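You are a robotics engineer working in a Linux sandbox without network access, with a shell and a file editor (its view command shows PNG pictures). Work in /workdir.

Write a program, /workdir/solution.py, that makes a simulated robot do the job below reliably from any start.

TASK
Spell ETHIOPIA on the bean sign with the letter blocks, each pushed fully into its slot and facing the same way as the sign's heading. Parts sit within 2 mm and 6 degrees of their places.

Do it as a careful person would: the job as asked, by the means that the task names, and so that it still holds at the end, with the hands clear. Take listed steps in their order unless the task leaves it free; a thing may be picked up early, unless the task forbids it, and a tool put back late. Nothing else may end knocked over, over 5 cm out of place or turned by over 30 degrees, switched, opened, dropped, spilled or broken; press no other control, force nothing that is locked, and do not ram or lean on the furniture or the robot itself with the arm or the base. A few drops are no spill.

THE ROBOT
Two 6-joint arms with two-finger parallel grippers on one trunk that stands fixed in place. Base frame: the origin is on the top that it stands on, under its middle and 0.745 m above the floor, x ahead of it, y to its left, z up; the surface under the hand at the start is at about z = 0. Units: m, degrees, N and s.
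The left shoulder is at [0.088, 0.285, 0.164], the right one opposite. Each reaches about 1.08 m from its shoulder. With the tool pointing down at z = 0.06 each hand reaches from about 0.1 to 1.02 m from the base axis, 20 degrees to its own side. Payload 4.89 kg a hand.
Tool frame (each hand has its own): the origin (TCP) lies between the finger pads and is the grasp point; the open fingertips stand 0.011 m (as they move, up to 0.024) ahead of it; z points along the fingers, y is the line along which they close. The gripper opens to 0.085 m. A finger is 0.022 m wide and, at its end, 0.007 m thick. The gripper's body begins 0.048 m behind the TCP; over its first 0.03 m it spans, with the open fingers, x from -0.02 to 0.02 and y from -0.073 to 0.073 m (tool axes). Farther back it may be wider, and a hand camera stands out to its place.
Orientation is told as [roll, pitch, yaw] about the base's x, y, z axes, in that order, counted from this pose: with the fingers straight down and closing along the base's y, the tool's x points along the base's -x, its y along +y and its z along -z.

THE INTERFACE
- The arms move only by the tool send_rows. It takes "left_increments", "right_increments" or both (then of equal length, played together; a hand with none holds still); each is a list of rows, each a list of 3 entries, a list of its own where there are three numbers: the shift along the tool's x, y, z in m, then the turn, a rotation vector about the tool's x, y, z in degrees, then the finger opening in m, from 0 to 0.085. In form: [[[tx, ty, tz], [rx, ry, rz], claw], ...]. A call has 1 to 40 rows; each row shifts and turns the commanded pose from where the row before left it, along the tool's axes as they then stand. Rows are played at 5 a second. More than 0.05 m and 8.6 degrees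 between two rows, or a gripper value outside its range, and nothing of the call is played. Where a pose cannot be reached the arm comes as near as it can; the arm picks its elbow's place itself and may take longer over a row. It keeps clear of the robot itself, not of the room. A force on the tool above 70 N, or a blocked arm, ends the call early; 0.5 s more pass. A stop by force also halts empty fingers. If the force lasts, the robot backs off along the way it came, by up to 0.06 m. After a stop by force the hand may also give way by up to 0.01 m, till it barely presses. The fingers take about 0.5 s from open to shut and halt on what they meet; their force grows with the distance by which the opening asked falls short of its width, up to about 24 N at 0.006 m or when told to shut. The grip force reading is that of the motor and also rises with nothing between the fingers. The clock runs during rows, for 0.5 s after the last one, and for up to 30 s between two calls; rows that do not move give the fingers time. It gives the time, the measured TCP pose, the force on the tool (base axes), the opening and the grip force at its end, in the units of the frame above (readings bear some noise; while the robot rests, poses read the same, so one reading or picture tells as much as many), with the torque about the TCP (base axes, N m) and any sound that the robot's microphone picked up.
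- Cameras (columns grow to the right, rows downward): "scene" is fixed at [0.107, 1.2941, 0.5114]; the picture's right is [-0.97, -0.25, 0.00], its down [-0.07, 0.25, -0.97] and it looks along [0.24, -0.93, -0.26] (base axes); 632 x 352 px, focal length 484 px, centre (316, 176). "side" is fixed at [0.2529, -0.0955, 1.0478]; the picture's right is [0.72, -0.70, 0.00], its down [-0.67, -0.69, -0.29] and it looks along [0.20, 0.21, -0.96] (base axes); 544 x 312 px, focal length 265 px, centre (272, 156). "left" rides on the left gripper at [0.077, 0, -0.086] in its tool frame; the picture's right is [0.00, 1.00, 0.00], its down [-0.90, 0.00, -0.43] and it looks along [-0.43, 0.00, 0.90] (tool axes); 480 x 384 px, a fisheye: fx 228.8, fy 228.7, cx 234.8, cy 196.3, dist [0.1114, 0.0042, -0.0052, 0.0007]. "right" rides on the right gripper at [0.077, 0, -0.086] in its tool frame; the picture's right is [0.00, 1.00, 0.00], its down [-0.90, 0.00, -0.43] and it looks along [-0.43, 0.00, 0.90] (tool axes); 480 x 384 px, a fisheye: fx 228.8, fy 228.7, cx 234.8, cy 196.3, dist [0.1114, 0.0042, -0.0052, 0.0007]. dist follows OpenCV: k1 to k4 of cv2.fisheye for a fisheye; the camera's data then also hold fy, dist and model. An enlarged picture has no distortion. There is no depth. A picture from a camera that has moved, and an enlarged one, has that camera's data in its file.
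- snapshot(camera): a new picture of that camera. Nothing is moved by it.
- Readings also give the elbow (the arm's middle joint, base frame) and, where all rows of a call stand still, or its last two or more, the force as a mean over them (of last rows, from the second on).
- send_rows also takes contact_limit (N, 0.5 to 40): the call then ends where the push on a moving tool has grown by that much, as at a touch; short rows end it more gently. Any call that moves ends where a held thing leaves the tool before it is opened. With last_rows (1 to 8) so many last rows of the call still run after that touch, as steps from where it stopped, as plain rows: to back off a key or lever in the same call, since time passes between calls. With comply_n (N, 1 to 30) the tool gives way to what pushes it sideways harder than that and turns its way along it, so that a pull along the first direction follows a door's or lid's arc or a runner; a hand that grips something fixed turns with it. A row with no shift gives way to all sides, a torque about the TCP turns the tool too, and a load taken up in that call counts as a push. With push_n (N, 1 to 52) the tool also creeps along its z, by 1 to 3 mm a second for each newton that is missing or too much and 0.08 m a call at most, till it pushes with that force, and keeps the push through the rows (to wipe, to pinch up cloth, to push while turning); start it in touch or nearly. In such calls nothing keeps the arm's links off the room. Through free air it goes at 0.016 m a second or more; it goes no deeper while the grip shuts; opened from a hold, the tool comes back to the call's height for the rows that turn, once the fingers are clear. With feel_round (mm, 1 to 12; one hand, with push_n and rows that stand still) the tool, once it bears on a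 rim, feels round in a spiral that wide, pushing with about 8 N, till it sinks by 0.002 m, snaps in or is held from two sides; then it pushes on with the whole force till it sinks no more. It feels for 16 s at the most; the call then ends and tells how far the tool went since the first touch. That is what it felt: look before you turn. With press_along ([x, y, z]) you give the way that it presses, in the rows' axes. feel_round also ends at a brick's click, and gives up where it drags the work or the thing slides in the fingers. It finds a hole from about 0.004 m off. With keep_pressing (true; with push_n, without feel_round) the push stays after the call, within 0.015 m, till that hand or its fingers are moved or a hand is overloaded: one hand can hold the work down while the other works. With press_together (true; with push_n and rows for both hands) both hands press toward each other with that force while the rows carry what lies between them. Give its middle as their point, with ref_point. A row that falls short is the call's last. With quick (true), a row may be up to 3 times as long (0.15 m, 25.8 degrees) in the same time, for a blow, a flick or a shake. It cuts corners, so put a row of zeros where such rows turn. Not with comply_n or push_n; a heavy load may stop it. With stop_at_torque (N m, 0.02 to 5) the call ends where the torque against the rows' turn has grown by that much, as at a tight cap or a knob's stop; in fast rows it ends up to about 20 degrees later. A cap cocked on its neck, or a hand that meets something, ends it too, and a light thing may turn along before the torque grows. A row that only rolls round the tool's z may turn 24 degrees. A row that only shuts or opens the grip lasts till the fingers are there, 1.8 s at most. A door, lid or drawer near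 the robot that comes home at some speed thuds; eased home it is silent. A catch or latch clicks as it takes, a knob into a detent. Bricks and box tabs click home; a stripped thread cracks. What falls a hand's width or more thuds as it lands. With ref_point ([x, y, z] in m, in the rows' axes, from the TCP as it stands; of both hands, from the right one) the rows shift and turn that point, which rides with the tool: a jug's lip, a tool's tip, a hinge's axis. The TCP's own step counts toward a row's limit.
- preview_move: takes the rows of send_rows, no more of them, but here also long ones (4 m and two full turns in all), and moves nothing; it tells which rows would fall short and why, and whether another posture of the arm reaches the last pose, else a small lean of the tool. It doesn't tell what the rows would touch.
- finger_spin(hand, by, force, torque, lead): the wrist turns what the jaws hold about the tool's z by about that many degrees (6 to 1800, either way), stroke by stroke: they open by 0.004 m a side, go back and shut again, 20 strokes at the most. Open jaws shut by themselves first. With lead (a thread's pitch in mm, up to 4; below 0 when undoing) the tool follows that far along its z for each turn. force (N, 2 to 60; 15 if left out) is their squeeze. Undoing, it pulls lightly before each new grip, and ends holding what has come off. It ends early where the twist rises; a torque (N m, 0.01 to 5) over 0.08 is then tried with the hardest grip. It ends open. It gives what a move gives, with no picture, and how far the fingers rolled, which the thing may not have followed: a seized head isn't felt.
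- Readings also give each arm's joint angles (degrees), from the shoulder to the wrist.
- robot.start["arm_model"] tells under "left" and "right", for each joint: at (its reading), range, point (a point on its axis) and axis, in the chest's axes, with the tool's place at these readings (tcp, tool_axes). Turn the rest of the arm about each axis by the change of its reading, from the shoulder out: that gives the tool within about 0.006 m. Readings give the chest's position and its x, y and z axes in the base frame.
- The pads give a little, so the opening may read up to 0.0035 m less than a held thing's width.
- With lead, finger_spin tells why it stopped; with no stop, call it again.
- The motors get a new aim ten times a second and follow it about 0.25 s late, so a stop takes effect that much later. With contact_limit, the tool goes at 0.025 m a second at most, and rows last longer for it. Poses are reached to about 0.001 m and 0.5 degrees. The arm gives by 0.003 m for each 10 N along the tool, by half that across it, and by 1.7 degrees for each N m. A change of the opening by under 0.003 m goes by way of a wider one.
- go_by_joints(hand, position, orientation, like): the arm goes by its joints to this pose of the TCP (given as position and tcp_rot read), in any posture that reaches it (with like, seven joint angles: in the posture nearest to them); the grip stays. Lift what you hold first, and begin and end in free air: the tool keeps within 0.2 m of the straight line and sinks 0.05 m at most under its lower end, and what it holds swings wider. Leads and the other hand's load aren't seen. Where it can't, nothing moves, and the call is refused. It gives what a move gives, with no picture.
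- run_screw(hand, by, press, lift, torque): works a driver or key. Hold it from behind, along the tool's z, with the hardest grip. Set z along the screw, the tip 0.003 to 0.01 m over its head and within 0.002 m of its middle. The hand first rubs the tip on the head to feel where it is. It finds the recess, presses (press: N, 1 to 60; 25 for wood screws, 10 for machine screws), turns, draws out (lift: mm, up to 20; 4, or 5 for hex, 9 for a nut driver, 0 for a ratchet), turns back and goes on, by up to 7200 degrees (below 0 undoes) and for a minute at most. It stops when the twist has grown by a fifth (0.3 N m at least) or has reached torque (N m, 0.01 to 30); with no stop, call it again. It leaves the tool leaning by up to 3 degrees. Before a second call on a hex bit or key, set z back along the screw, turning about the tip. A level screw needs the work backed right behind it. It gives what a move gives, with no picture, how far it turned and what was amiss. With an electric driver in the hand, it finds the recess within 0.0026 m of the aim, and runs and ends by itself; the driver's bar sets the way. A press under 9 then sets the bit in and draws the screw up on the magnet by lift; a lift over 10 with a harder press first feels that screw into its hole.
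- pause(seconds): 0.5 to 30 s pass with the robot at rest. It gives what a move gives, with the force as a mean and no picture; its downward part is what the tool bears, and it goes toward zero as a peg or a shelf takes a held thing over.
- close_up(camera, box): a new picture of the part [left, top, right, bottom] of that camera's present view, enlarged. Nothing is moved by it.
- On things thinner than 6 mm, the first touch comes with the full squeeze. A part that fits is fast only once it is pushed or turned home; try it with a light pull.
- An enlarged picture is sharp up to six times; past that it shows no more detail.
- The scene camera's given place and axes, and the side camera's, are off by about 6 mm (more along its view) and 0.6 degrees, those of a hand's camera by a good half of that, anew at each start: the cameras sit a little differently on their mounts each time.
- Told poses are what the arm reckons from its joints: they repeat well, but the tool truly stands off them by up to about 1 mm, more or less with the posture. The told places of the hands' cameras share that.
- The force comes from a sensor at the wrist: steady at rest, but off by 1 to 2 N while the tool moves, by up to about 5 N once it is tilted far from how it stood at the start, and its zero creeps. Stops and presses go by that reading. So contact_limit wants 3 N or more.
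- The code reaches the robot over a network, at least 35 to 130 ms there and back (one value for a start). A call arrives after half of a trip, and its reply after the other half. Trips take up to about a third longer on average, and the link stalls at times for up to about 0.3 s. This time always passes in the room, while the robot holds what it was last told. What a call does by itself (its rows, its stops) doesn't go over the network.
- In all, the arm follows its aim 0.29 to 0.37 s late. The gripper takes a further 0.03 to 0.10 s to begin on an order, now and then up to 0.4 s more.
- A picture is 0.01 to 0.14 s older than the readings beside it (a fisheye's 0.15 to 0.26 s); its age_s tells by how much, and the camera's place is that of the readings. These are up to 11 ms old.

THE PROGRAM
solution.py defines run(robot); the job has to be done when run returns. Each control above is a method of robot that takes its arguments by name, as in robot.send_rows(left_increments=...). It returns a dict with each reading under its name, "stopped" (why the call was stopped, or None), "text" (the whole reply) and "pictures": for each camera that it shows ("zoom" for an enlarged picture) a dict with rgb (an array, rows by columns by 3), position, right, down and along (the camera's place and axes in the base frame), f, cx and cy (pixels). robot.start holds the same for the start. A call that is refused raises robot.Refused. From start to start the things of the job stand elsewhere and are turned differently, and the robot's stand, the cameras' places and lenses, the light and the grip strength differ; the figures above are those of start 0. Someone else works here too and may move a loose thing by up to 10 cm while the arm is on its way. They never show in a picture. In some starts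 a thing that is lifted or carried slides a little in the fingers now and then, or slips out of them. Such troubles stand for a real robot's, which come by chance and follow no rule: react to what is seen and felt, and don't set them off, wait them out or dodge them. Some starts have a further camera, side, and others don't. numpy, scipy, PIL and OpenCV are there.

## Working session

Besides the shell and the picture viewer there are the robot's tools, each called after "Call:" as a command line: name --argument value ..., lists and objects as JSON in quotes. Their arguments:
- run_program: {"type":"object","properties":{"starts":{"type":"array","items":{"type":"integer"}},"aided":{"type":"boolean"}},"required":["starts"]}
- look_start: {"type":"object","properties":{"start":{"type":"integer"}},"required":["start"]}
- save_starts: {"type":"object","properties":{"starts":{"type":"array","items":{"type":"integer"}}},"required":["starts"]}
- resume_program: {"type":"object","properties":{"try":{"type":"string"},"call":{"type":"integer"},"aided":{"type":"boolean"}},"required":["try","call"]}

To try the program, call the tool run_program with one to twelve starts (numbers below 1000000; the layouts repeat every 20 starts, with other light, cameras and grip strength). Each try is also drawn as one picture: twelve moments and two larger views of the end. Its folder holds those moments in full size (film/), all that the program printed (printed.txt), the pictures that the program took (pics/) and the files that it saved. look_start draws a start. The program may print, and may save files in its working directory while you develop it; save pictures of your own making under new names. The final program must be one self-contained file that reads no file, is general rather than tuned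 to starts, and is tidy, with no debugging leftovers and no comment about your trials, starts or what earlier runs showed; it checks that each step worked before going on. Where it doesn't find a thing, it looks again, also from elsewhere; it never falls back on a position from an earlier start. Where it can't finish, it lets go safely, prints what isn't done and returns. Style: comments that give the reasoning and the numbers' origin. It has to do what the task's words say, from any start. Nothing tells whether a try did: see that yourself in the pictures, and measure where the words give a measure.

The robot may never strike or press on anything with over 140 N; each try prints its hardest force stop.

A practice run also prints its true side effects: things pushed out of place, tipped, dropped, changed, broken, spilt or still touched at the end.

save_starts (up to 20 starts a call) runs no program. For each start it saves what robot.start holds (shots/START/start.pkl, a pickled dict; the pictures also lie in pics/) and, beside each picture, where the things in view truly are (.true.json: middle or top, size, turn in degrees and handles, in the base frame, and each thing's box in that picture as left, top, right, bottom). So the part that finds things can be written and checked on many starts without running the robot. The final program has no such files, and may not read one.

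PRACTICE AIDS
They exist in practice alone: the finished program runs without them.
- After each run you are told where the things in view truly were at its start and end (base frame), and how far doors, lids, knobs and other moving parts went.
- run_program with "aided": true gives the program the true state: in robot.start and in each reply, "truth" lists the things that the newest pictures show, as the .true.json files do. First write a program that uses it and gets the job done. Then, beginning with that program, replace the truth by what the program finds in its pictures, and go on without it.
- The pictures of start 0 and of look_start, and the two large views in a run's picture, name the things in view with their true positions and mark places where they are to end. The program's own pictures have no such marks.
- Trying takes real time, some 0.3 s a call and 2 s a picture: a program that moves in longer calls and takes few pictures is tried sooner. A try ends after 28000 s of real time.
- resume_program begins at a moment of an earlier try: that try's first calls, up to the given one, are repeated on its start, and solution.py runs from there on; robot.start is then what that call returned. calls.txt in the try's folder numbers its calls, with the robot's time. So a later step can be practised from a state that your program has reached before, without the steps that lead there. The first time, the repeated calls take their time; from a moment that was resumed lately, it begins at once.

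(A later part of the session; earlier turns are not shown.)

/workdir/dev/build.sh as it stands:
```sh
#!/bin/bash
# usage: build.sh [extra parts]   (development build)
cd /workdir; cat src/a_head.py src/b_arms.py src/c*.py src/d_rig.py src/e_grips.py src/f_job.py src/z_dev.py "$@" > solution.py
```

```bash
cd /workdir && cat src/d_rig.py src/e_grips.py src/z_dev.py
```

```text
# --------------------------------------------------------------------------
# Driving the robot
# --------------------------------------------------------------------------

ROW_SHIFT, ROW_TURN, CALL_ROWS = 0.048, 8.4, 40   # just inside send_rows' limits
ROOM_MARGIN = 0.015                               # kept between an arm and all else
TALLEST = 0.103                                   # the top of a seated letter
TRAVEL_HEIGHT = 0.195                             # a carried block clears that by 28 mm
NEAREST_SIDE_WALL = ARM_FOOT[1] - 0.11            # it just leaves room for the parked arm
SHUT = 0.0


def steps_between(start, goal, step):
    """Poses on the straight line after start, up to goal, that each fit into a row."""
    shift, turn = goal[:3, 3] - start[:3, 3], turn_between(start, goal)
    count = int(max(np.linalg.norm(shift) / step, np.linalg.norm(turn) / ROW_TURN)) + 1
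    return [shifted(start @ rotation(turn, part), part * shift) for part in np.arange(1, count + 1) / count]


def even_steps(hand, start, goal):
    """The fewest even steps of the joints that each fit into a row."""
    count = 1
    while True:
        path = np.linspace(start, goal, count + 1)
        poses = [forward(hand, joints)[0] for joints in path]
        excess = np.max([apart(a, b) / [ROW_SHIFT - 0.002, ROW_TURN - 0.4] for a, b in itertools.pairwise(poses)])
        if excess <= 1:
            return list(path[1:])
        count = max(count + 1, int(count * excess))


def raised(tool):
    return shifted(tool, Z * max(0, TRAVEL_HEIGHT - tool[2, 3]))


def backed(tool, distance):
    return tool @ pose(-distance * Z)


class Rig:
    """The robot: its readings, its pictures, and moves that are checked for room.

    Each move starts from the measured pose, and so makes up for the play of
    about 1 mm that the move before it has left."""

    def __init__(self, robot):
        self.robot, self.state = robot, robot.start
        self.opening = {hand: OPEN for hand in HANDS}
        self.mount = {hand: np.eye(4) for hand in HANDS}
        # These views only serve to work out where a camera would show a point.
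        self.lens = {hand: self.view(hand, robot.start["pictures"][hand]) for hand in HANDS}
        # The walls ahead (an x) and on the right (a y). Until the sign tells
        # where they are, they are taken to be as near as they can be.
        hands = np.vstack([arm_spheres(hand, self.joints(hand))[3] for hand in HANDS])
        self.wall, self.side_wall = np.max(hands[:, 0] + hands[:, 3]) + ROOM_MARGIN, NEAREST_SIDE_WALL

    def tool(self, hand):
        turn = Rotation.from_euler("xyz", self.state[hand + "_tcp_rot"], degrees=True)
        return pose(self.state[hand + "_position"], turn.as_matrix() @ np.diag([-1.0, 1.0, -1.0]))

    def joints(self, hand):
        return np.delete(self.state[hand + "_joint angles"], 2)   # the third is a dummy

    def width(self, hand):
        return self.state[hand + "_gripper_width"]

    def gripper_boxes(self, hand):
        return placed(self.tool(hand), finger_boxes(self.width(hand)) + WRIST_BOXES)

    def call(self, control, **arguments):
        try:
            return getattr(self.robot, control)(**arguments)
        except self.robot.Refused as refusal:
            raise Setback(f"the robot refused {control}: {refusal}") from None

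    # ---- pictures

    def view(self, hand, picture, other_hand=()):
        return View(hand, picture, self.tool(hand), self.width(hand), self.mount[hand], other_hand)

    def as_for_lens(self, hand, tool, points):
        """Points that lie to the lens view as these lie to the hand at this pose."""
        return apply(self.lens[hand].tool @ np.linalg.inv(tool), points)

    def look(self, hand, close_at=None):
        """A picture from this hand's camera: all of it, or a block's surroundings enlarged."""
        if close_at is None:
            picture = self.call("snapshot", camera=hand)["pictures"][hand]
        else:
            lens, point = self.lens[hand], self.as_for_lens(hand, self.tool(hand), close_at)
            # 50 mm all round, but enlarged six times at most: more shows no more.
            half = round(np.clip(0.05 * lens.picture["f"] / np.linalg.norm(point - lens.eye), 40, 120))
            middle = np.clip(lens.project(point), half, np.array(lens.shade.shape[1::-1]) - half).astype(int)
            corners = [*(middle - half).tolist(), *(middle + half).tolist()]
            picture = self.call("close_up", camera=hand, box=corners)["pictures"]["zoom"]
        return self.view(hand, picture, self.gripper_boxes(OTHER[hand]))

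    # ---- room

    def room(self, hand, joints, other_joints=PARKED, hands_meet=False, floor=-np.inf):
        """The arm's least gap to the walls, the trunk, itself and the other arm.

        The hand must keep above the floor given, the rest above all blocks."""
        if joints is None:
            return -np.inf
        inner, forearm, wrist, tool = arm_spheres(hand, joints, self.opening[hand] == SHUT)
        other = arm_spheres(OTHER[hand], other_joints, self.opening[OTHER[hand]] == SHUT)
        arm = np.vstack([forearm, wrist])
        whole = np.vstack([inner, arm, tool])
        return min(self.wall - np.max(whole[:, 0] + whole[:, 3]), np.min(whole[:, 1] - whole[:, 3]) - self.side_wall,
                   np.min(arm[:, 2] - arm[:, 3]) - TALLEST, np.min(tool[:, 2] - tool[:, 3]) - floor,
                   gap(whole, np.vstack([TRUNK, *other[:3]])),
                   gap(np.vstack([inner, arm]) if hands_meet else whole, other[3]),
                   gap(np.vstack([wrist, tool]), inner),
                   gap(tool[6:], forearm))   # the first six are the gripper's body, next to the wrist

    def hands_meet(self):
        return gap(*(arm_spheres(hand, self.joints(hand))[3] for hand in HANDS)) < ROOM_MARGIN

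    def reaches(self, hand, tool, **conditions):
        """Whether the arm can safely take this pose, coming down from travel height."""
        return all(self.room(hand, inverse(hand, each), **conditions) > ROOM_MARGIN for each in (tool, raised(tool)))

    def route(self, hand, tool):
        """Poses that lead through free air to this one, or None.

        The straight line comes first, turning as evenly moving joints would, so
        that the arm keeps its posture. Then come the arcs of even joints, if
        need be by way of postures drawn in toward the shoulder, or of any."""
        start, goal, other = self.joints(hand), inverse(hand, tool), self.joints(OTHER[hand])
        if goal is None:
            return None
        # An arm that stands in a tight place may leave it, but not get closer.
        needed = min(ROOM_MARGIN, self.room(hand, start, other, floor=TALLEST) - 0.001)
        even, middle, drawn_in = even_steps(hand, start, goal), (start + goal) / 2, [-5, 105, 100, 90]
        line = np.linspace(self.tool(hand)[:3, 3], tool[:3, 3], len(even) + 1)[1:]
        straight = [inverse(hand, pose(point, forward(hand, joints)[0][:3, :3])) for point, joints in zip(line, even)]
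        detours = [[], [np.r_[middle[0], drawn_in, middle[5]]]]
        detours += [[np.r_[start[0], first, start[5]], np.r_[goal[0], second, goal[5]]]
                    for first, second in itertools.product((drawn_in, PARKED[1:5]), repeat=2)]
        strays = np.random.default_rng(0).normal(size=(200, 1, 6)) * np.linspace(8, 30, 200)[:, None, None]
        detours += list(np.clip(middle + strays * [1, 1, 1, 1, 0.3, 1], JOINT_LOW, JOINT_HIGH))
        arcs = ([joints for a, b in itertools.pairwise([start, *detour, goal]) for joints in even_steps(hand, a, b)]
                for detour in detours)
        for path in itertools.chain([straight], arcs):
            if (all(self.room(hand, joints, other, floor=TALLEST) > needed for joints in path)
                    and np.abs(np.diff([start, *path], axis=0)).max() < 30):   # no joint may flip round
                return [forward(hand, joints)[0] for joints in path]
        return None

    # ---- moves

    def play(self, hand, waypoints, step=ROW_SHIFT, rest=0, **options):
        """Lead the tool through these poses and rest; returns why it stopped early, or None."""
        poses = [self.tool(hand)]
        for waypoint in waypoints:
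            poses += steps_between(poses[-1], waypoint, step)
        rows = [[(np.linalg.inv(a) @ b)[:3, 3].tolist(), turn_between(a, b).tolist(), self.opening[hand]]
                for a, b in itertools.pairwise(poses + poses[-1:] * rest)]
        for first in range(0, len(rows), CALL_ROWS):
            self.state = self.call("send_rows", **{hand + "_increments": rows[first:first + CALL_ROWS]}, **options)
            if self.state["stopped"]:
                return self.state["stopped"]
        return None

    def move(self, hand, *waypoints, step=0.03):
        """Go through free air, and rest for a row so that a picture is sharp."""
        stopped = self.play(hand, waypoints, step, rest=1)
        missed = apart(self.tool(hand), waypoints[-1])[0]
        if stopped or missed > 0.012:
            raise Setback(stopped or f"the {hand} hand fell short by {missed * 1000:.0f} mm")

    def touch(self, hand, tool, newtons):
        """Go slowly toward a pose till the push has grown by so much; returns the way left."""
        self.play(hand, [tool], 0.004, contact_limit=newtons)
        return apart(self.tool(hand), tool)[0]

    def press_down(self, hand, newtons, **options):
        """Creep straight down till the push is that strong, and keep it for a second."""
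        self.play(hand, [], rest=5, push_n=newtons, press_along=(-self.tool(hand)[2, :3]).tolist(), **options)

    def fingers(self, hand, opening):
        self.opening[hand] = opening
        self.play(hand, [], rest=1)   # such a row lasts till the fingers are there

    def rise(self, hand):
        if self.tool(hand)[2, 3] < TRAVEL_HEIGHT - 0.003:
            self.move(hand, raised(self.tool(hand)))

    def travel(self, hand, tool, opening=None):
        """Go up, across and down to a pose; the fingers move only once they are up."""
        self.rise(hand)
        route = self.route(hand, raised(tool))
        if route is None:
            raise Setback(f"there is no free way for the {hand} arm")
        if opening is not None:
            self.opening[hand] = opening
        self.move(hand, *route[:-1], raised(tool), tool, step=ROW_SHIFT)

    def parked(self, hand):
        return np.abs(self.joints(hand) - PARKED).max() < 3

    def park(self, hand):
        if not self.parked(hand):
            self.travel(hand, forward(hand, PARKED)[0], OPEN)

    def alone(self, hand, tool, opening=None):
        """Travel, with the other arm out of the way first."""
        self.park(OTHER[hand])
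        self.travel(hand, tool, opening)


# --------------------------------------------------------------------------
# The ways to grip a block
# --------------------------------------------------------------------------

# Plans are compared by a cost. Going straight to the slot costs nothing; these
# are the costs of the other ways to get there.
PASSED_ON, SET_DOWN = 3, 6
STEEPEST = 50   # leaning further, the gripper's body comes down to the table

# The tool's pose in the block's frame, the width between the pads, the cost of
# the shortest way to the slot that the grip allows, and the whole cost.
Grip = collections.namedtuple("Grip", "tool width way cost")


def lean(tool):
    return np.degrees(np.arccos(np.clip(-tool[2, 2], -1, 1)))


def all_grips():
    """Grips across a block's thickness, width or length from all sides, cheapest first."""
    pad = plane_grid(pose(), 0.0105, 0.018, 0.0015).reshape(-1, 3)[:, :2] - [0, 0.01875]   # 22 x 37.5 mm
    grips = []
    for closing, width, middle, face in [(Y, 0.016, 0 * Z, BODY), (X, 0.036, 0 * Z, BODY),
                                         (Z, 0.058, -0.006 * Z, TENON[1])]:
        for angle, aside, depth in itertools.product(range(0, 360, 15), (0, 0.005, -0.005, 0.012, -0.012),
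                                                     (0.018, 0.0135, 0.009)):
            z = rotation(closing, angle)[:3, :3] @ (-Z if closing is not Z else Y)
            x = np.cross(closing, z)
            tips = aside * x + (depth - np.abs(z) @ BODY) * z
            on_pad = tips + pad @ [x, z]
            touching = on_pad[(np.abs(on_pad) <= face).all(axis=1)]
            area = len(touching) * 1.5 ** 2   # mm^2: 400 at the most
            if area < 90:
                continue
            # From the top the block goes straight into a slot. From elsewhere
            # it can be passed on if the pads leave its upper half free.
            way = (SET_DOWN if closing is Z else 0 if z[2] < -0.8
                   else PASSED_ON if z[2] > -0.6 and touching[:, 2].max() < 0.001 else SET_DOWN)
            cost = way + 3 * max(0, 1 - area / 400) + abs((angle + 45) % 90 - 45) / 30 + 0.5 * (closing is not Y)
            position = middle + tips - tip_ahead(width) * z
            grips += [Grip(pose(position, axes_from(z, side * x)), width, way, cost) for side in (1, -1)]
    return sorted(grips, key=lambda grip: grip.cost)


GRIPS = all_grips()
TOP_GRIPS = [grip for grip in GRIPS if grip.tool[2, 2] < -0.99 and grip.width < 0.02]
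RELEASE = 0.012   # the fingers open by this much to let go


def room_to_grip(tool, width, blocks, fixtures):
    """The best opening with which to come down, and the room that it leaves a finger.

    Room is what is less: the gap to the block inside, or to other things
    outside. Fixtures cannot be knocked over, so they count as 2.5 mm further."""
    best = (-np.inf, None)
    for inside in (0.007, 0.005, 0.0035, 0.0025):
        if inside > best[0]:
            opening = round(width + 2 * inside, 4)
            # The tips swing forward as they shut.
            points = apply(backed(tool, tip_ahead(opening) - tip_ahead(width)), gripper_points(opening))
            hard = clearance(points, fixtures)
            room = min(inside, clearance(points, blocks), hard + 0.0025) if hard > 0.001 else -np.inf
            best = max(best, (room, opening), key=lambda option: option[0])
    return best[::-1]


def between_pads(in_hand, width):
    """A measured pose of a held block, made to agree with the pads that hold it."""
    closing = np.argmax(np.abs(in_hand[1, :3]))
    y = np.eye(3)[closing] * np.sign(in_hand[1, closing])
    z = in_hand[2, :3] - y * (y @ in_hand[2, :3])
    tool = np.linalg.inv(in_hand)
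    tool[:3, :3] = axes_from(z, np.cross(y, z))
    tool[closing, 3] = BODY[closing] - width / 2   # off the middle only if the tenon is between them
    return np.linalg.inv(tool)




# ---------------- development harness (not in the final program)
import pickle, time, traceback
_LOG=[]; _R=[None]
def _fmt(a):
    if isinstance(a,(list,tuple,np.ndarray)): return '['+' '.join(_fmt(x) for x in a)+']'
    if isinstance(a,(float,np.floating)): return f'{a:.4f}' if 0<abs(a)<0.05 else f'{a:.2f}'
    return str(a)
def log(*a):
    r=_R[0]; _LOG.append(f"{r.t if r else 0:6.1f} #{len(r.calls) if r else 0} "+' '.join(_fmt(x) for x in a))
_KEPT=[]; _CAP=[5,1000]
class _Abort(Exception): pass
def keep(tag,view,guess,frame,score,extra):
    r=_R[0]; pic={k:v for k,v in view.picture.items() if k!='rgb'}
    _KEPT.append(dict(tag=tag,call=len(r.calls),hand=view.hand,pic=pic,png=cv2.imencode('.png',view.picture['rgb'])[1],tool=view.tool,mount=view.mount,
        fingers=view.fingers,blockers=view.blockers,guess=guess,frame=frame,score=score,extra=extra,truth=r.calls[-1][2].get('truth')))
_SURV=[]
def keep_survey(sp,views):
    r=_R[0]; truth={}
    for n,k,x in r.calls[::-1]:
        if n=='snapshot' and len(truth)<len(views): truth[len(truth)]=x.get('truth') or []
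    _SURV.append(dict(call=len(r.calls),stand=sp.stand,truth=list({(t['name'],tuple(t['centre'])):t for l in truth.values() for t in l}.values()),
        views=[dict(hand=v.hand,pic={k:x for k,x in v.picture.items() if k!='rgb'},png=cv2.imencode('.png',v.picture['rgb'])[1],tool=v.tool,mount=v.mount,fingers=v.fingers,blockers=v.blockers) for v in views]))
class _Recorder:
    def __init__(s,robot): s.r=robot; s.start=robot.start; s.Refused=robot.Refused; s.calls=[]; s.t=0; s.truth=None
    def __getattr__(s,name):
        def f(**k):
            if s.t>_CAP[1] or sum('Looking again' in l for l in _LOG)>=_CAP[0]: raise _Abort()
            r=getattr(s.r,name)(**k); s.t=r.get('t',s.t)
            s.calls.append((name,k,{**r,'pictures':{c:{a:b for a,b in p.items() if a!='rgb'} for c,p in r.get('pictures',{}).items()}}))
            if r.get('stopped') and 'contact_limit' not in k and 'push_n' not in k: log('STOPPED',r['stopped'])
            for l in r.get('text','').split('\n'):
                if 'heard' in l or 'leant' in l: log('SOUND',l[:100]); 'leant' in l and _print(l)
            return r
        return f
_run=run; _print=print
def print(*a,**k):
    log('PRINT',*a); _print(*[str(x)[:75] for x in a],**k)
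def run(robot):
    r=_R[0]=_Recorder(robot); t0=time.time()
    try: _run(r)
    except _Abort: _print('DEV CAP')
    except Exception: _print(traceback.format_exc()[-700:])
    _print('real',round(time.time()-t0),'cpu',round(time.process_time()))
    open('dev.txt','w').write('\n'.join(_LOG)+'\n'); pickle.dump(r.calls,open('calls.pkl','wb')); pickle.dump(_KEPT,open('kept.pkl','wb')); pickle.dump(_SURV,open('surveys.pkl','wb'))
```

```bash
cd /workdir && cat src/f_job.py
```

```text
# --------------------------------------------------------------------------
# The job
# --------------------------------------------------------------------------

# Where the right camera surveys from (the left one opposite): how far behind
# the sign, how far to the left, and the tool's yaw. The first four show the
# slots at three yaws, for the calibration; the rest look back at the blocks.
SURVEY = [(0.06, 0.10, -90), (0.03, -0.07, 0), (0.03, -0.25, 0), (0.06, -0.14, 90),
          (0.27, -0.07, 150), (0.29, -0.25, 160), (0.16, -0.40, 90)]
MOST_SETBACKS = 6    # in a row, with no letter seated in between
MOST_MOVES = 60      # eight if all goes well
PUSH = 10            # newtons, to seat a block: the fit is loose, and more makes it creep in the fingers

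Plan = collections.namedtuple("Plan", "cost block hand grip opening")


def is_home(frame, seat):
    """Whether a block is fully in its slot.

    Only with its tenon in the slot can it stand upright at that height, so
    sideways the test leaves room for a sign that has been nudged."""
    return abs(frame[2, 3] - seat[2, 3]) < 0.002 and np.all(apart(frame, seat) < [0.006, 6])


class Speller:
    def __init__(self, robot):
        self.rig = Rig(robot)
        self.sign = self.stand = None   # the sign's frame, and the same as read from the robot's side
        self.blocks = []
        self.failed_grips = []
        self.surveys = 0
        # The held block, the hand that has it, its pose in that hand, the pads' distance.
        self.held = self.holder = self.in_hand = self.held_width = None

    # ---- what is known

    @property
    def fixtures(self):
        return placed(self.stand, FIXTURES)

    def neighbours(self, block, place, radius=0.25):
        """The boxes of the other blocks round a place."""
        return boxes_of(other for other in self.blocks
                        if other is not block and np.linalg.norm(other.middle - place) < radius)

    def surroundings(self, block):
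        return self.fixtures + self.neighbours(block, block.middle)

    def seat(self, slot):
        return slot_frame(self.sign, slot) @ pose(BODY[2] * Z)

    def seated(self, slot):
        """The block that is in this slot as it should be, or None."""
        return next((block for block in self.blocks if block is not self.held and block.letter == WORD[slot]
                     and is_home(block.frame, self.seat(slot))), None)

    def open_slots(self):
        return [slot for slot in range(len(WORD)) if not self.seated(slot)]

    def loose_blocks(self):
        done = [self.seated(slot) for slot in range(len(WORD))]
        return [block for block in self.blocks if block not in done]

    def unfound_letters(self):
        """The letters still needed that no block is known to bear."""
        return (collections.Counter(WORD[slot] for slot in self.open_slots())
                - collections.Counter(block.letter for block in self.loose_blocks()))

    def slots_for(self, block):
        letters = block.letter or self.unfound_letters()
        return [slot for slot in self.open_slots() if WORD[slot] in letters]

    def on_sign(self, block):
        row = placed(self.sign, [box([-0.18, -0.03, 0], [0.18, 0.03, 0.1])])
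        return clearance(apply(block.frame, BLOCK_POINTS), row) < 0

    # ---- looking

    def locate_sign(self):
        """Find the sign roughly, which also tells where the walls are."""
        rig = self.rig
        for hand in HANDS:   # a hand may start close to the wall, where it has no room to turn
            tool = rig.tool(hand)
            rig.move(hand, shifted(tool, [min(0, 0.42 - tool[0, 3]), 0, 0.04 * (tool[2, 3] < 0.45)]))
        for place in ([0.31, 0.04, 0.27], [0.36, -0.12, 0.3], [0.36, 0.2, 0.3], [0.4, 0.04, 0.36]):
            rig.alone("right", pointing_down(place, 0), OPEN)
            self.stand = find_sign(rig.look("right"))
            if self.stand is not None:
                rig.wall = self.stand[0, 3] + WALL_BEHIND_SIGN
                rig.side_wall = min(NEAREST_SIDE_WALL, self.stand[1, 3] - WALL_RIGHT_OF_SIGN)
                return
        raise Setback("the sign is not in sight")

    def tour(self, stations):
        """Pictures from both hands. Each tour stands a little elsewhere than the last."""
        rig, views = self.rig, []
        elsewhere = 0.025 * heading(137 * self.surveys) * (self.surveys > 0)
        yaw_behind = np.degrees(np.arctan2(self.stand[1, 1], self.stand[0, 1]))
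        for hand in sorted(HANDS, key=rig.parked):
            mirror = MIRROR[hand][1]
            for behind, left, yaw in stations:
                eye = apply(self.stand, np.array([-left * mirror, behind, 0.2 - SIGN_TOP])) + elsewhere
                yaw = yaw * mirror + yaw_behind
                tool = pointing_down(eye + CAMERA_ON_TOOL[0, 3] * heading(yaw), yaw)
                if rig.reaches(hand, tool):
                    rig.alone(hand, tool, OPEN)
                    views.append(rig.look(hand))
        self.surveys += 1
        return views

    def measure_sign(self, views):
        """Find the sign's place from its open slots; the first time, calibrate the cameras too."""
        rig, first = self.rig, self.sign is None
        stand, sightings = calibrate(views, self.stand, first)
        log('SIGN', (stand[:3, 3] - self.stand[:3, 3]) * 1000, apart(stand, self.stand)[1], dict(sightings))  #DEV
        if first:
            if min(sightings[hand] for hand in HANDS) < 12:
                raise Setback("a hand camera sees too few of the sign's slots")
            for view in views:
                rig.mount[view.hand] = rig.lens[view.hand].mount = view.mount
            self.sign = stand @ rotation(Z, 0 if heading_is_in_front(views, stand) else 180)
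            self.stand = stand
        elif sightings.total() > 3:
            self.sign, self.stand = stand @ np.linalg.inv(self.stand) @ self.sign, stand

    def survey(self):
        """Find the sign and all blocks anew, and read what can be read of them."""
        if self.sign is None:
            self.locate_sign()
        views, before = self.tour(SURVEY), self.blocks
        self.measure_sign(views)
        keep_survey(self, views)  #DEV
        area = apply(self.stand, 0.1 * Y), (0.24, 0.48)
        self.blocks = resting_blocks(views, *area, self.fixtures)
        self.recognise(views, before)

    def recognise(self, views, before):
        for block in self.blocks:
            for old, turn in itertools.product(before, (0, 180)):
                frame = block.frame @ rotation(Z, turn)
                if old.letter and np.all(apart(frame, old.frame) < [0.003, 6]):   # it has not moved
                    block.frame, block.letter = frame, old.letter
            if not block.letter:
                read_block(block, views, self.surroundings(block))

    def viewpoints(self, frame, boxes):
        """Hands and tool poses with a clear sight of a block's -y face, best first."""
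        rig, face = self.rig, face_of(frame)
        letter, whole = plane_grid(face, 0.016, 0.019, 0.008), apply(frame, BLOCK_POINTS[::9])
        eyes = []
        for slant, azimuth in itertools.product(range(20, 100, 15), range(0, 360, 20)):
            sight = np.cos(np.radians(slant)) * Z + np.sin(np.radians(slant)) * heading(azimuth)
            # At 0.24 m the camera is high enough for the fingers to clear all blocks.
            distance = max(0.22, (0.24 - face[2, 3]) / sight[2])
            eye = face[:3, 3] + distance * sight
            if sight @ face[:3, 2] > 0.3 and distance < 0.34 and not hidden(eye, letter, boxes).any():
                eyes.append((sight @ face[:3, 2] / distance, azimuth, eye))
        hands = [OTHER[self.holder]] if self.held else sorted(HANDS, key=rig.parked)
        other = rig.joints(self.holder) if self.held else PARKED
        for tilt, hand in itertools.product((0, 45), hands):
            for _, azimuth, eye in sorted(eyes, key=lambda option: -option[0]):
                turns = [rotation(heading(azimuth + 90), tilt) @ pointing_down(0 * Z, yaw) for yaw in range(0, 360, 30)]
                tools = [shifted(turn, eye - apply(turn, CAMERA_ON_TOOL[:3, 3])) for turn in turns]
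                tools = [tool for tool in tools if rig.lens[hand].sees(rig.as_for_lens(hand, tool, whole)).all()
                         and rig.reaches(hand, tool, other_joints=other, floor=TALLEST)]
                if tools:
                    yield hand, min(tools, key=lambda tool: np.abs(inverse(hand, tool) - rig.joints(hand)).max())

    def close_ups(self, block, frame, count=2):
        """Close-ups of one face of a block, each from another place, taken as asked for."""
        boxes = self.surroundings(block) + (self.rig.gripper_boxes(self.holder) if self.held else [])
        for hand, tool in itertools.islice(self.viewpoints(frame, boxes), 0, 3 * count, 3):
            (self.rig.travel if self.held else self.rig.alone)(hand, tool, OPEN)
            yield self.rig.look(hand, frame[:3, 3])

    def read(self, block):
        """Look closely at a block's faces till one of them shows its letter."""
        for frame in [block.frame, block.frame @ rotation(Z, 180)][:1 if block.blank else 2]:
            for view in self.close_ups(block, frame):
                boxes = self.surroundings(block)
                fitted, _ = fit_block([view], frame, boxes, [0.001] * 3, [1.5] * 3)
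                reading = read_face([view], fitted, boxes)
                if reading == BLANK:
                    block.frame, block.blank = frame @ rotation(Z, 180), True
                    break
                if reading:
                    block.frame, block.letter = frame, reading
                    return

    def see_held(self):
        """Check that the block is still held, and measure how it lies in the hand."""
        rig, hand = self.rig, self.holder
        self.check_grip(hand, self.held_width)
        view = rig.look(hand, apply(rig.tool(hand), self.in_hand[:3, 3]))
        in_hand = fit_held(view, self.in_hand)
        _f = view.tool @ (self.in_hand if in_hand is None else in_hand)  #DEV
        log('held', *fit_held.last, apart(_f, view.tool @ self.in_hand))  #DEV
        keep('held', view, view.tool @ self.in_hand, _f, fit_held.last[1], self.held_width)  #DEV
        if in_hand is None:
            raise Setback("the held block is not to be made out")
        self.take(hand, self.held, in_hand, self.held_width)

    def see_again(self, block, hand):
        """Check from above that a block is where it was, and measure its place anew."""
        view, boxes = self.rig.look(hand, block.middle), self.surroundings(block)
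        (frame, score), (rival, its_score) = (
            fit_block([view], block.frame, boxes, [shift, shift, 0], [0, 0, turn], rounds=10, samples=120)
            for shift, turn in ((0.001, 1.5), (0.008, 10)))
        log('again', block.letter, score, apart(frame, block.frame), its_score, apart(rival, block.frame))  #DEV
        keep('again', view, block.frame, frame, score, boxes)  #DEV
        if its_score > score + 0.05:
            frame, score = rival, its_score
        if score < 0.4 or np.any(apart(frame, block.frame) > [0.004, 8]):   # one view scores less than many
            raise Setback(f"the block {block.letter or '?'} is not where it was")
        return frame

    def see_seat(self, slot):
        """A slot's seat as the holding hand sees it: the sign is loose, and may have been nudged."""
        frame = slot_frame(self.sign, slot)
        middle = find_slot(self.rig.look(self.holder, frame[:3, 3]), frame, 0.005)
        log('slot', middle is not None and (middle - frame[:3, 3])[:2] * 1000)  #DEV
        return self.seat(slot) if middle is None else shifted(self.seat(slot), (middle - frame[:3, 3]) * [1, 1, 0])

    # ---- planning

    def insertion(self, hand, block, in_hand, width):
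        """A slot into which the hand can push the block as it holds it, or None."""
        for slot in self.slots_for(block):
            seat = self.seat(slot)
            tool, others = seat @ np.linalg.inv(in_hand), self.neighbours(block, seat[:3, 3])
            way_down = np.vstack([apply(seat, BLOCK_POINTS) + height * Z for height in (0, 0.05)])
            fingers = apply(tool, gripper_points(round(width + RELEASE, 4)))
            if (lean(tool) < STEEPEST and clearance(way_down, others) > 0.002
                    and clearance(fingers, others + self.fixtures) > 0.003 and self.rig.reaches(hand, tool)):
                return slot
        return None

    def top_grips(self, hand, block):
        """The grips on its top with which this hand could seat the block."""
        return (grip for grip in TOP_GRIPS
                if self.insertion(hand, block, np.linalg.inv(grip.tool), grip.width) is not None)

    def way_cost(self, block, hand, grip):
        """What the way to the slot costs, if this hand takes the block with this grip."""
        if grip.way == PASSED_ON and any(self.top_grips(OTHER[hand], block)):
            # An unread block may turn out to need the left slots, which the right arm reaches best.
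            return PASSED_ON + (not block.letter and hand == "right")
        if grip.way == 0 and block.letter and self.insertion(hand, block, np.linalg.inv(grip.tool), grip.width) is not None:
            return 0
        return SET_DOWN

    def plan(self, blocks, obstacles):
        """The cheapest way to pick up one of these blocks, or None."""
        best, fixtures = Plan(np.inf, None, None, None, None), self.fixtures
        others = {block: boxes_of(other for other in obstacles if other is not block
                                  and np.linalg.norm(other.middle - block.middle) < 0.2) for block in blocks}
        for grip, block in itertools.product(GRIPS, blocks):
            tool = block.frame @ grip.tool
            # An unread block comes late: it may be a spare, or be read once it stands free.
            cost = grip.cost + lean(tool) / 30 + 2 * (not block.letter)
            if cost >= best.cost or lean(tool) > STEEPEST:
                continue
            opening, room = room_to_grip(tool, grip.width, others[block], fixtures)
            # A block's place is known to 1 mm; 5 mm of room is plenty, 2 mm nearly a set-down's worth.
            cost += 0.5 * max(0, 5 - 1000 * room) ** 2
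            cost += 3 * sum(np.all(apart(tool, failed) < [0.008, 20]) for failed in self.failed_grips)
            for hand in HANDS:
                if room > 0.001 and cost < best.cost and self.rig.reaches(hand, tool):
                    whole = cost - grip.way + self.way_cost(block, hand, grip) + 0.3 * self.rig.parked(hand)
                    best = min(best, Plan(whole, block, hand, grip, opening), key=lambda plan: plan.cost)
        return best if best.block else None

    # ---- handling

    def take(self, hand, block, in_hand, width):
        self.held, self.holder, self.in_hand, self.held_width = block, hand, in_hand, width
        block.frame = self.rig.tool(hand) @ in_hand

    def check_grip(self, hand, width):
        """The pads give by up to 3.5 mm; any other width is not the block held as meant."""
        if not -0.004 < self.rig.width(hand) - width < 0.002:
            raise Setback(f"the {hand} fingers are {self.rig.width(hand) * 1000:.0f} mm apart, not {width * 1000:.0f}")

    def close_on(self, hand, tool, width):
        """Bring the fingers round a block, feeling their way for the last 25 mm, and shut them."""
        self.rig.move(hand, backed(tool, 0.025))
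        if self.rig.touch(hand, tool, 5) > 0.003:
            raise Setback(f"the {hand} fingers met something on their way to a block")
        self.rig.fingers(hand, SHUT)
        self.check_grip(hand, width)

    def release(self, hand):
        self.rig.fingers(hand, min(OPEN, self.rig.width(hand) + RELEASE))

    def pick(self, plan):
        rig, (_, block, hand, grip, opening) = self.rig, plan
        rig.alone(hand, backed(block.frame @ grip.tool, 0.05), opening)
        block.frame = self.see_again(block, hand)   # someone may have moved it meanwhile
        tool = block.frame @ grip.tool
        try:
            self.close_on(hand, tool, grip.width)
        except Setback:
            self.failed_grips.append(tool)
            if rig.opening[hand] == SHUT:
                rig.fingers(hand, max(opening, min(OPEN, rig.width(hand) + RELEASE)))
            raise
        self.take(hand, block, between_pads(np.linalg.inv(rig.tool(hand)) @ block.frame, grip.width), grip.width)
        rig.rise(hand)
        self.check_grip(hand, grip.width)

    def meetings(self, grip):
        """Places for the held block at which the other hand can take it with this grip.

        The two hands lean toward each other from their own sides, like a V."""
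        rig, giver, taker = self.rig, self.holder, OTHER[self.holder]
        giving = np.linalg.inv(self.in_hand)
        # The nudge settles which way is down when the hands are right opposite.
        own = pose(axes=axes_from(giving[:3, 2] - grip.tool[:3, 2], giving[:3, 2] + grip.tool[:3, 2] + 1e-3 * X))
        places = [np.array([self.stand[0, 3] + behind, left, TRAVEL_HEIGHT + 0.01])
                  for behind in (0.22, 0.16, 0.28) for left in (0, 0.1, -0.1)]
        frames = [pose(place, axes_from(heading(90 + yaw) * MIRROR[giver], -Z)) @ own.T
                  for yaw in (0, 20, -20) for place in places]
        for frame in [rig.tool(giver) @ self.in_hand] * (not rig.parked(taker)) + frames:
            taking, joints = frame @ grip.tool, inverse(giver, frame @ giving)
            if (rig.room(giver, joints, floor=TALLEST) > ROOM_MARGIN
                    and rig.reaches(taker, taking, other_joints=joints, hands_meet=True)
                    and rig.reaches(taker, backed(taking, 0.1), other_joints=joints)):
                yield frame

    def free_top_grips(self, grips):
        """Those of these grips for which the holding hand leaves 3 mm of room."""
        fingers = finger_boxes(self.held_width) + finger_boxes(self.held_width + RELEASE)
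        giver = placed(np.linalg.inv(self.in_hand), fingers + WRIST_BOXES)
        return (grip for grip in grips
                if all(clearance(apply(grip.tool, gripper_points(opening)), giver) > 0.003 for opening in (0.016, 0.036)))

    def go_to_meeting(self, grips):
        """Bring the held block to where it can be taken with one of these grips; returns that."""
        for grip in self.free_top_grips(grips):
            for frame in self.meetings(grip):
                if np.any(apart(frame, self.rig.tool(self.holder) @ self.in_hand) > [0.001, 0.5]):
                    self.rig.alone(self.holder, frame @ np.linalg.inv(self.in_hand))
                self.see_held()
                return grip
        return None

    def pass_on(self):
        """Give the held block to the other hand, which takes its top; False if it cannot."""
        rig, block, giver, taker = self.rig, self.held, self.holder, OTHER[self.holder]
        if not block.letter:   # it lay on its face, which now looks toward the other hand
            if self.go_to_meeting(TOP_GRIPS):
                self.read(block)
                self.in_hand = np.linalg.inv(rig.tool(giver)) @ block.frame
            if not block.letter:
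                return False
        grip = self.go_to_meeting(self.top_grips(taker, block))
        if grip is None:
            return False
        rig.travel(taker, backed(block.frame @ grip.tool, 0.1), 0.036)
        self.see_held()   # it may have slid meanwhile
        grip = next(self.free_top_grips(other for other in self.top_grips(taker, block)
                                        if apart(other.tool, grip.tool)[1] < 1), None)
        if grip is None:
            return False
        self.close_on(taker, block.frame @ grip.tool, grip.width)
        self.take(taker, block, between_pads(np.linalg.inv(rig.tool(taker)) @ block.frame, grip.width), grip.width)
        self.part_hands()
        self.check_grip(taker, grip.width)
        rig.park(giver)
        return True

    def part_hands(self):
        """If the hands are together, the one that is not to hold the block opens and backs off."""
        if self.rig.hands_meet():
            hand = OTHER[self.holder]
            self.release(hand)
            self.rig.move(hand, backed(self.rig.tool(hand), 0.1))

    def push_home(self, tool, feel):
        """Lower the tenon into its slot; whether the block came down to the sign."""
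        rig, hand = self.rig, self.holder

        def above():
            self.check_grip(hand, self.held_width)
            log('above', (rig.tool(hand)[:3, 3] - tool[:3, 3]) * 1000, rig.state['stopped'] and rig.state['stopped'][17:70])  #DEV
            return rig.tool(hand)[2, 3] - tool[2, 3]

        for height in (0.035, 0.02):   # in stages, each mending the last; the tenon is 12 mm long
            rig.move(hand, shifted(tool, height * Z))
        rig.touch(hand, shifted(tool, -0.008 * Z), 6)
        if not -0.007 < above() < 0.02:   # it met nothing, or something other than the sign
            return False
        rig.press_down(hand, PUSH)   # the chamfers guide it in from about 1 mm off
        if above() > 0.005:          # it stands on the rim
            rig.press_down(hand, PUSH, feel_round=feel)
        return -0.008 < above() < 0.005

    def insert(self):
        """Seat the held block in its slot; False if it cannot be done as it is held."""
        rig, hand, block = self.rig, self.holder, self.held
        for feel in (2, 4, 5):   # mm: narrowly at first, lest it drag the sign; the next letter is 7 mm away
            slot = self.insertion(hand, block, self.in_hand, self.held_width)
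            if slot is None:
                return False
            # Behind the row the block shows against the board, not against its like.
            rig.alone(hand, raised(self.seat(slot) @ pose(0.045 * Y) @ np.linalg.inv(self.in_hand)))
            self.see_held()
            if self.insertion(hand, block, self.in_hand, self.held_width) != slot:
                continue
            seat = self.see_seat(slot)
            tool = seat @ np.linalg.inv(self.in_hand)
            rig.move(hand, raised(tool))
            if self.push_home(tool, feel):
                self.release(hand)
                self.held, block.frame = None, seat
                rig.rise(hand)
                self.see_again(block, hand)
                return True
            log('MISS')  #DEV
            rig.rise(hand)
        raise Setback(f"the {block.letter} does not go into its slot")

    def set_down(self):
        """Put the held block on a free part of the table, upright if the hand can."""
        rig, hand, block = self.rig, self.holder, self.held
        # Behind the board and midway between the arms, both reach it from any side.
        spots = [np.array([self.stand[0, 3] + behind, left, 0]) for behind in (0.25, 0.29)
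                 for left in np.arange(-0.24, 0.25, 0.03)]
        spots.sort(key=lambda spot: abs(spot[1]) / 10 - min(0.08, clearance(spot, self.neighbours(block, spot))))
        ways = sorted([(2, 0), (0, 0), (0, 180), (1, 0), (1, 180)], key=lambda way: (way[0] != 2) * STEEPEST / 2 + lean(
            resting_frame(way[0], 0 * Z, 0) @ rotation(Z, way[1]) @ np.linalg.inv(self.in_hand)))
        for (upright, turn), spot, angle in itertools.product(ways, spots, range(0, 360, 45)):
            frame = resting_frame(upright, spot, angle) @ rotation(Z, turn)
            frame[2, 3] -= apply(frame, BLOCK_POINTS)[:, 2].min()
            tool = frame @ np.linalg.inv(self.in_hand)
            points = np.vstack([apply(frame, BLOCK_POINTS), apply(tool, gripper_points(round(self.held_width + RELEASE, 4)))])
            if (lean(tool) < STEEPEST + 20 and clearance(points, self.fixtures[:-1] + self.neighbours(block, spot)) > 0.015
                    and rig.reaches(hand, tool)):
                rig.alone(hand, shifted(tool, 0.03 * Z))
                rig.touch(hand, shifted(tool, -0.012 * Z), 4)
                self.release(hand)
                self.held, block.frame = None, frame
                rig.rise(hand)
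                return
        raise Setback("there is no free place to put the block down")

    def let_go(self):
        """Leave both hands empty and up, without dropping anything."""
        self.part_hands()
        if self.held and self.rig.width(self.holder) > 0.005:
            self.set_down()
        self.held = None
        for hand in HANDS:
            if self.rig.opening[hand] == SHUT:
                self.release(hand)
            self.rig.rise(hand)

    # ---- the whole

    def move_one_block(self):
        """Bring the block that is easiest to take to its slot, or a step nearer to it."""
        for block in self.loose_blocks():
            if not block.letter and (self.unfound_letters() or self.on_sign(block)):
                self.read(block)
        wanted = [block for block in self.loose_blocks() if self.slots_for(block) or self.on_sign(block)]
        # If blocks lie too close for any clean grip, a finger may brush one that is to be moved anyway.
        plan = self.plan(wanted, self.blocks) or self.plan(wanted, [block for block in self.blocks if block not in wanted])
        if plan is None:
            if self.open_slots():
                raise Setback("no block for the open slots is found that a hand can grip")
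            return
        log('PLAN', plan.block.letter, plan.hand, plan.cost, plan.grip.way, plan.grip.width, plan.opening, lean(plan.block.frame @ plan.grip.tool))  #DEV
        self.pick(plan)
        if not ((plan.block.letter and self.insert()) or (self.pass_on() and self.insert())):
            self.set_down()

    def read_back(self):
        """Check from the front that each slot has its letter, fully home and facing the reader."""
        for slot, letter in enumerate(WORD):
            block = self.seated(slot)
            seat = pose(block.middle * [1, 1, 0] + self.seat(slot)[2, 3] * Z, self.sign[:3, :3])
            for view in self.close_ups(block, seat, 3):
                boxes = self.surroundings(block)
                frame, score = fit_block([view], seat, boxes, [0.001, 0.0005, 0.003], [1.5, 2.5, 1], seat[:3, :3])
                reading = read_face([view], frame, boxes)
                keep('back', view, seat, frame, score, boxes)  #DEV
                log('back', letter, reading, score, (frame[:3, 3] - seat[:3, 3]) * 1000)  #DEV
                if score > 0.4 and reading == letter and is_home(frame, seat):
                    break
            else:
                block.letter = None
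                raise Setback(f"slot {slot + 1} does not show its {letter} as it should")

    def spell(self):
        """Work till the word has been read back, or no more headway is made."""
        surveyed, setbacks, fewest_open = False, 0, len(WORD)
        for _ in range(MOST_MOVES):
            try:
                if not surveyed:
                    self.let_go()
                    self.survey()
                    surveyed = True
                elif self.open_slots():
                    self.move_one_block()
                    if len(self.open_slots()) < fewest_open:
                        setbacks, fewest_open = 0, len(self.open_slots())
                else:
                    self.read_back()
                    return True
            except Setback as setback:
                print("Looking again:", setback)
                surveyed, setbacks = False, setbacks + 1
                if setbacks > MOST_SETBACKS:
                    break
        return False

    def withdraw(self):
        try:
            self.let_go()
            for hand in HANDS:
                self.rig.park(hand)
        except Setback as setback:
            print("The hands could not be drawn back:", setback)


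def run(robot):
    speller = Speller(robot)
    done = speller.spell()
    speller.withdraw()
    if done:
        print(f"{WORD} is spelt and has been read back from the sign.")
    elif speller.sign is None:
        print("Not done: the sign was not found.")
    else:
        missing = ", ".join(f"{WORD[slot]} in slot {slot + 1}" for slot in speller.open_slots())
        print("Not done:", missing or "the word could not be read back from the sign")
```

```bash
cd /workdir && sed -i 's/        if self.rig.hands_meet():/        if self.holder and self.rig.hands_meet():/' src/f_job.py && dev/build.sh && python -c "import solution" && ls runs | tail -12; cat dev/t_slide2.py; cat dev/kept.py
```

```text
007_start36
008_start0
008_start21
009_start0
010_start0
010_start2
010_start21
010_start23
010_start25
010_start38
010_start39
010_start4
import sys,pickle,numpy as np,glob
from scipy.spatial.transform import Rotation as R
def axes(t,fn=None):
    return t['yaw'],t['tilt']
for d in sorted(glob.glob(sys.argv[1])):
  c=pickle.load(open(d+'/calls.pkl','rb')); prev={}; ev=[]; holds=0
  for i,(n,k,r) in enumerate(c):
    if n!='send_rows': continue
    for h in ('left','right'):
        w=r[h+'_gripper_width']; p=np.array(r[h+'_position'])
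        if not (0.012<w<0.06) or r[h+'_grasp_force']<12:
            if h in prev and w<0.01: ev.append(f"{i+1}:{h[0]} LOST at z={p[2]:.2f}")
            prev.pop(h,None); continue
        T=R.from_euler('xyz',r[h+'_tcp_rot'],degrees=True).as_matrix()@np.diag([-1,1,-1.])
        b=min((t for t in r['truth'] if 'letter' in t['name']),key=lambda t:np.linalg.norm(t['centre']-p))
        loc=T.T@(b['centre']-p)*1000
        if np.linalg.norm(loc)>80: continue
        holds+=h not in prev
        if h in prev and np.linalg.norm(loc-prev[h][0])>2.0 and not {'push_n','contact_limit'}&set(k):
            dT=np.degrees(R.from_matrix(T@prev[h][2].T).magnitude())
            ev.append(f"{i+1}:{h[0]} w{w*1000:.0f} d={(loc-prev[h][0]).round(0)} g={(-T[2]).round(1)} tilt {prev[h][1]}->{b['tilt']} toolturn {dT:.0f}")
        prev[h]=loc,b['tilt'],T
  print(d,'holds',holds); print('   '+'\n   '.join(ev))
import sys,pickle,numpy as np,cv2,glob
sys.path.insert(0,'/workdir'); sys.path.insert(0,'/workdir/dev')
import solution as S
from mont import mont
def load(d): return pickle.load(open(d+'/kept.pkl','rb'))
def view(k):
    p=dict(k['pic'],rgb=cv2.imdecode(k['png'],1))
    v=S.View(k['hand'],p,k['tool'],0.02,k['mount']); v.fingers=k['fingers']; v.blockers=k['blockers']; return v
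def true_block(k,frame):
    c=S.apply(frame,-0.006*S.Z)
    t=min((t for t in k['truth'] if 'letter' in t['name']),key=lambda t:np.linalg.norm(t['centre']-c)); return t,(c-t['centre'])*1000
def draw(v,frames,scale=1,crop=None):
    im=np.ascontiguousarray(v.picture['rgb'][...,::-1]); g=110/max(60,im.mean()); im=np.uint8(np.clip(im*max(1,g),0,255))
    if scale!=1: im=cv2.resize(im,None,fx=scale,fy=scale,interpolation=cv2.INTER_CUBIC)
    for f,c in frames:
        eye=(v.eye-f[:3,3])@f[:3,:3]
        for faces,pts in zip(S.EDGE_FACES,S.EDGE_POINTS):
            if (eye*faces>S.BODY).any():
                q=(v.project(S.apply(f,pts))+0.5)*scale-0.5; cv2.polylines(im,[np.int32(q*16)],False,c,1,cv2.LINE_AA,4)
    if crop:
        c=(v.project(frames[0][0][:3,3])*scale).astype(int); im=cv2.copyMakeBorder(im,crop,crop,crop,crop,0); im=im[c[1]:c[1]+2*crop,c[0]:c[0]+2*crop]
    return np.ascontiguousarray(im)
if __name__=='__main__':
    K=load(sys.argv[1]); ims=[]
    for k in K:
        if str(k['call']) in sys.argv[2:]:
            v=view(k); im=draw(v,[(k['guess'],(0,0,255)),(k['frame'],(0,255,0))],*((3,240) if v.fisheye else ()))
            t,e=true_block(k,k['frame']) if k['truth'] else ({},0*S.Z)
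            cv2.putText(im,f"{k['call']} {k['tag']} {k['score']:.2f} e{e.round(1)} tilt {t.get('tilt')} {np.degrees(np.arccos(k['frame'][2,2])):.0f}",(5,15),0,0.5,(0,255,255),1); ims.append(im)
    mont(ims,'/tmp/m.png',min(3,len(ims)),480)
```

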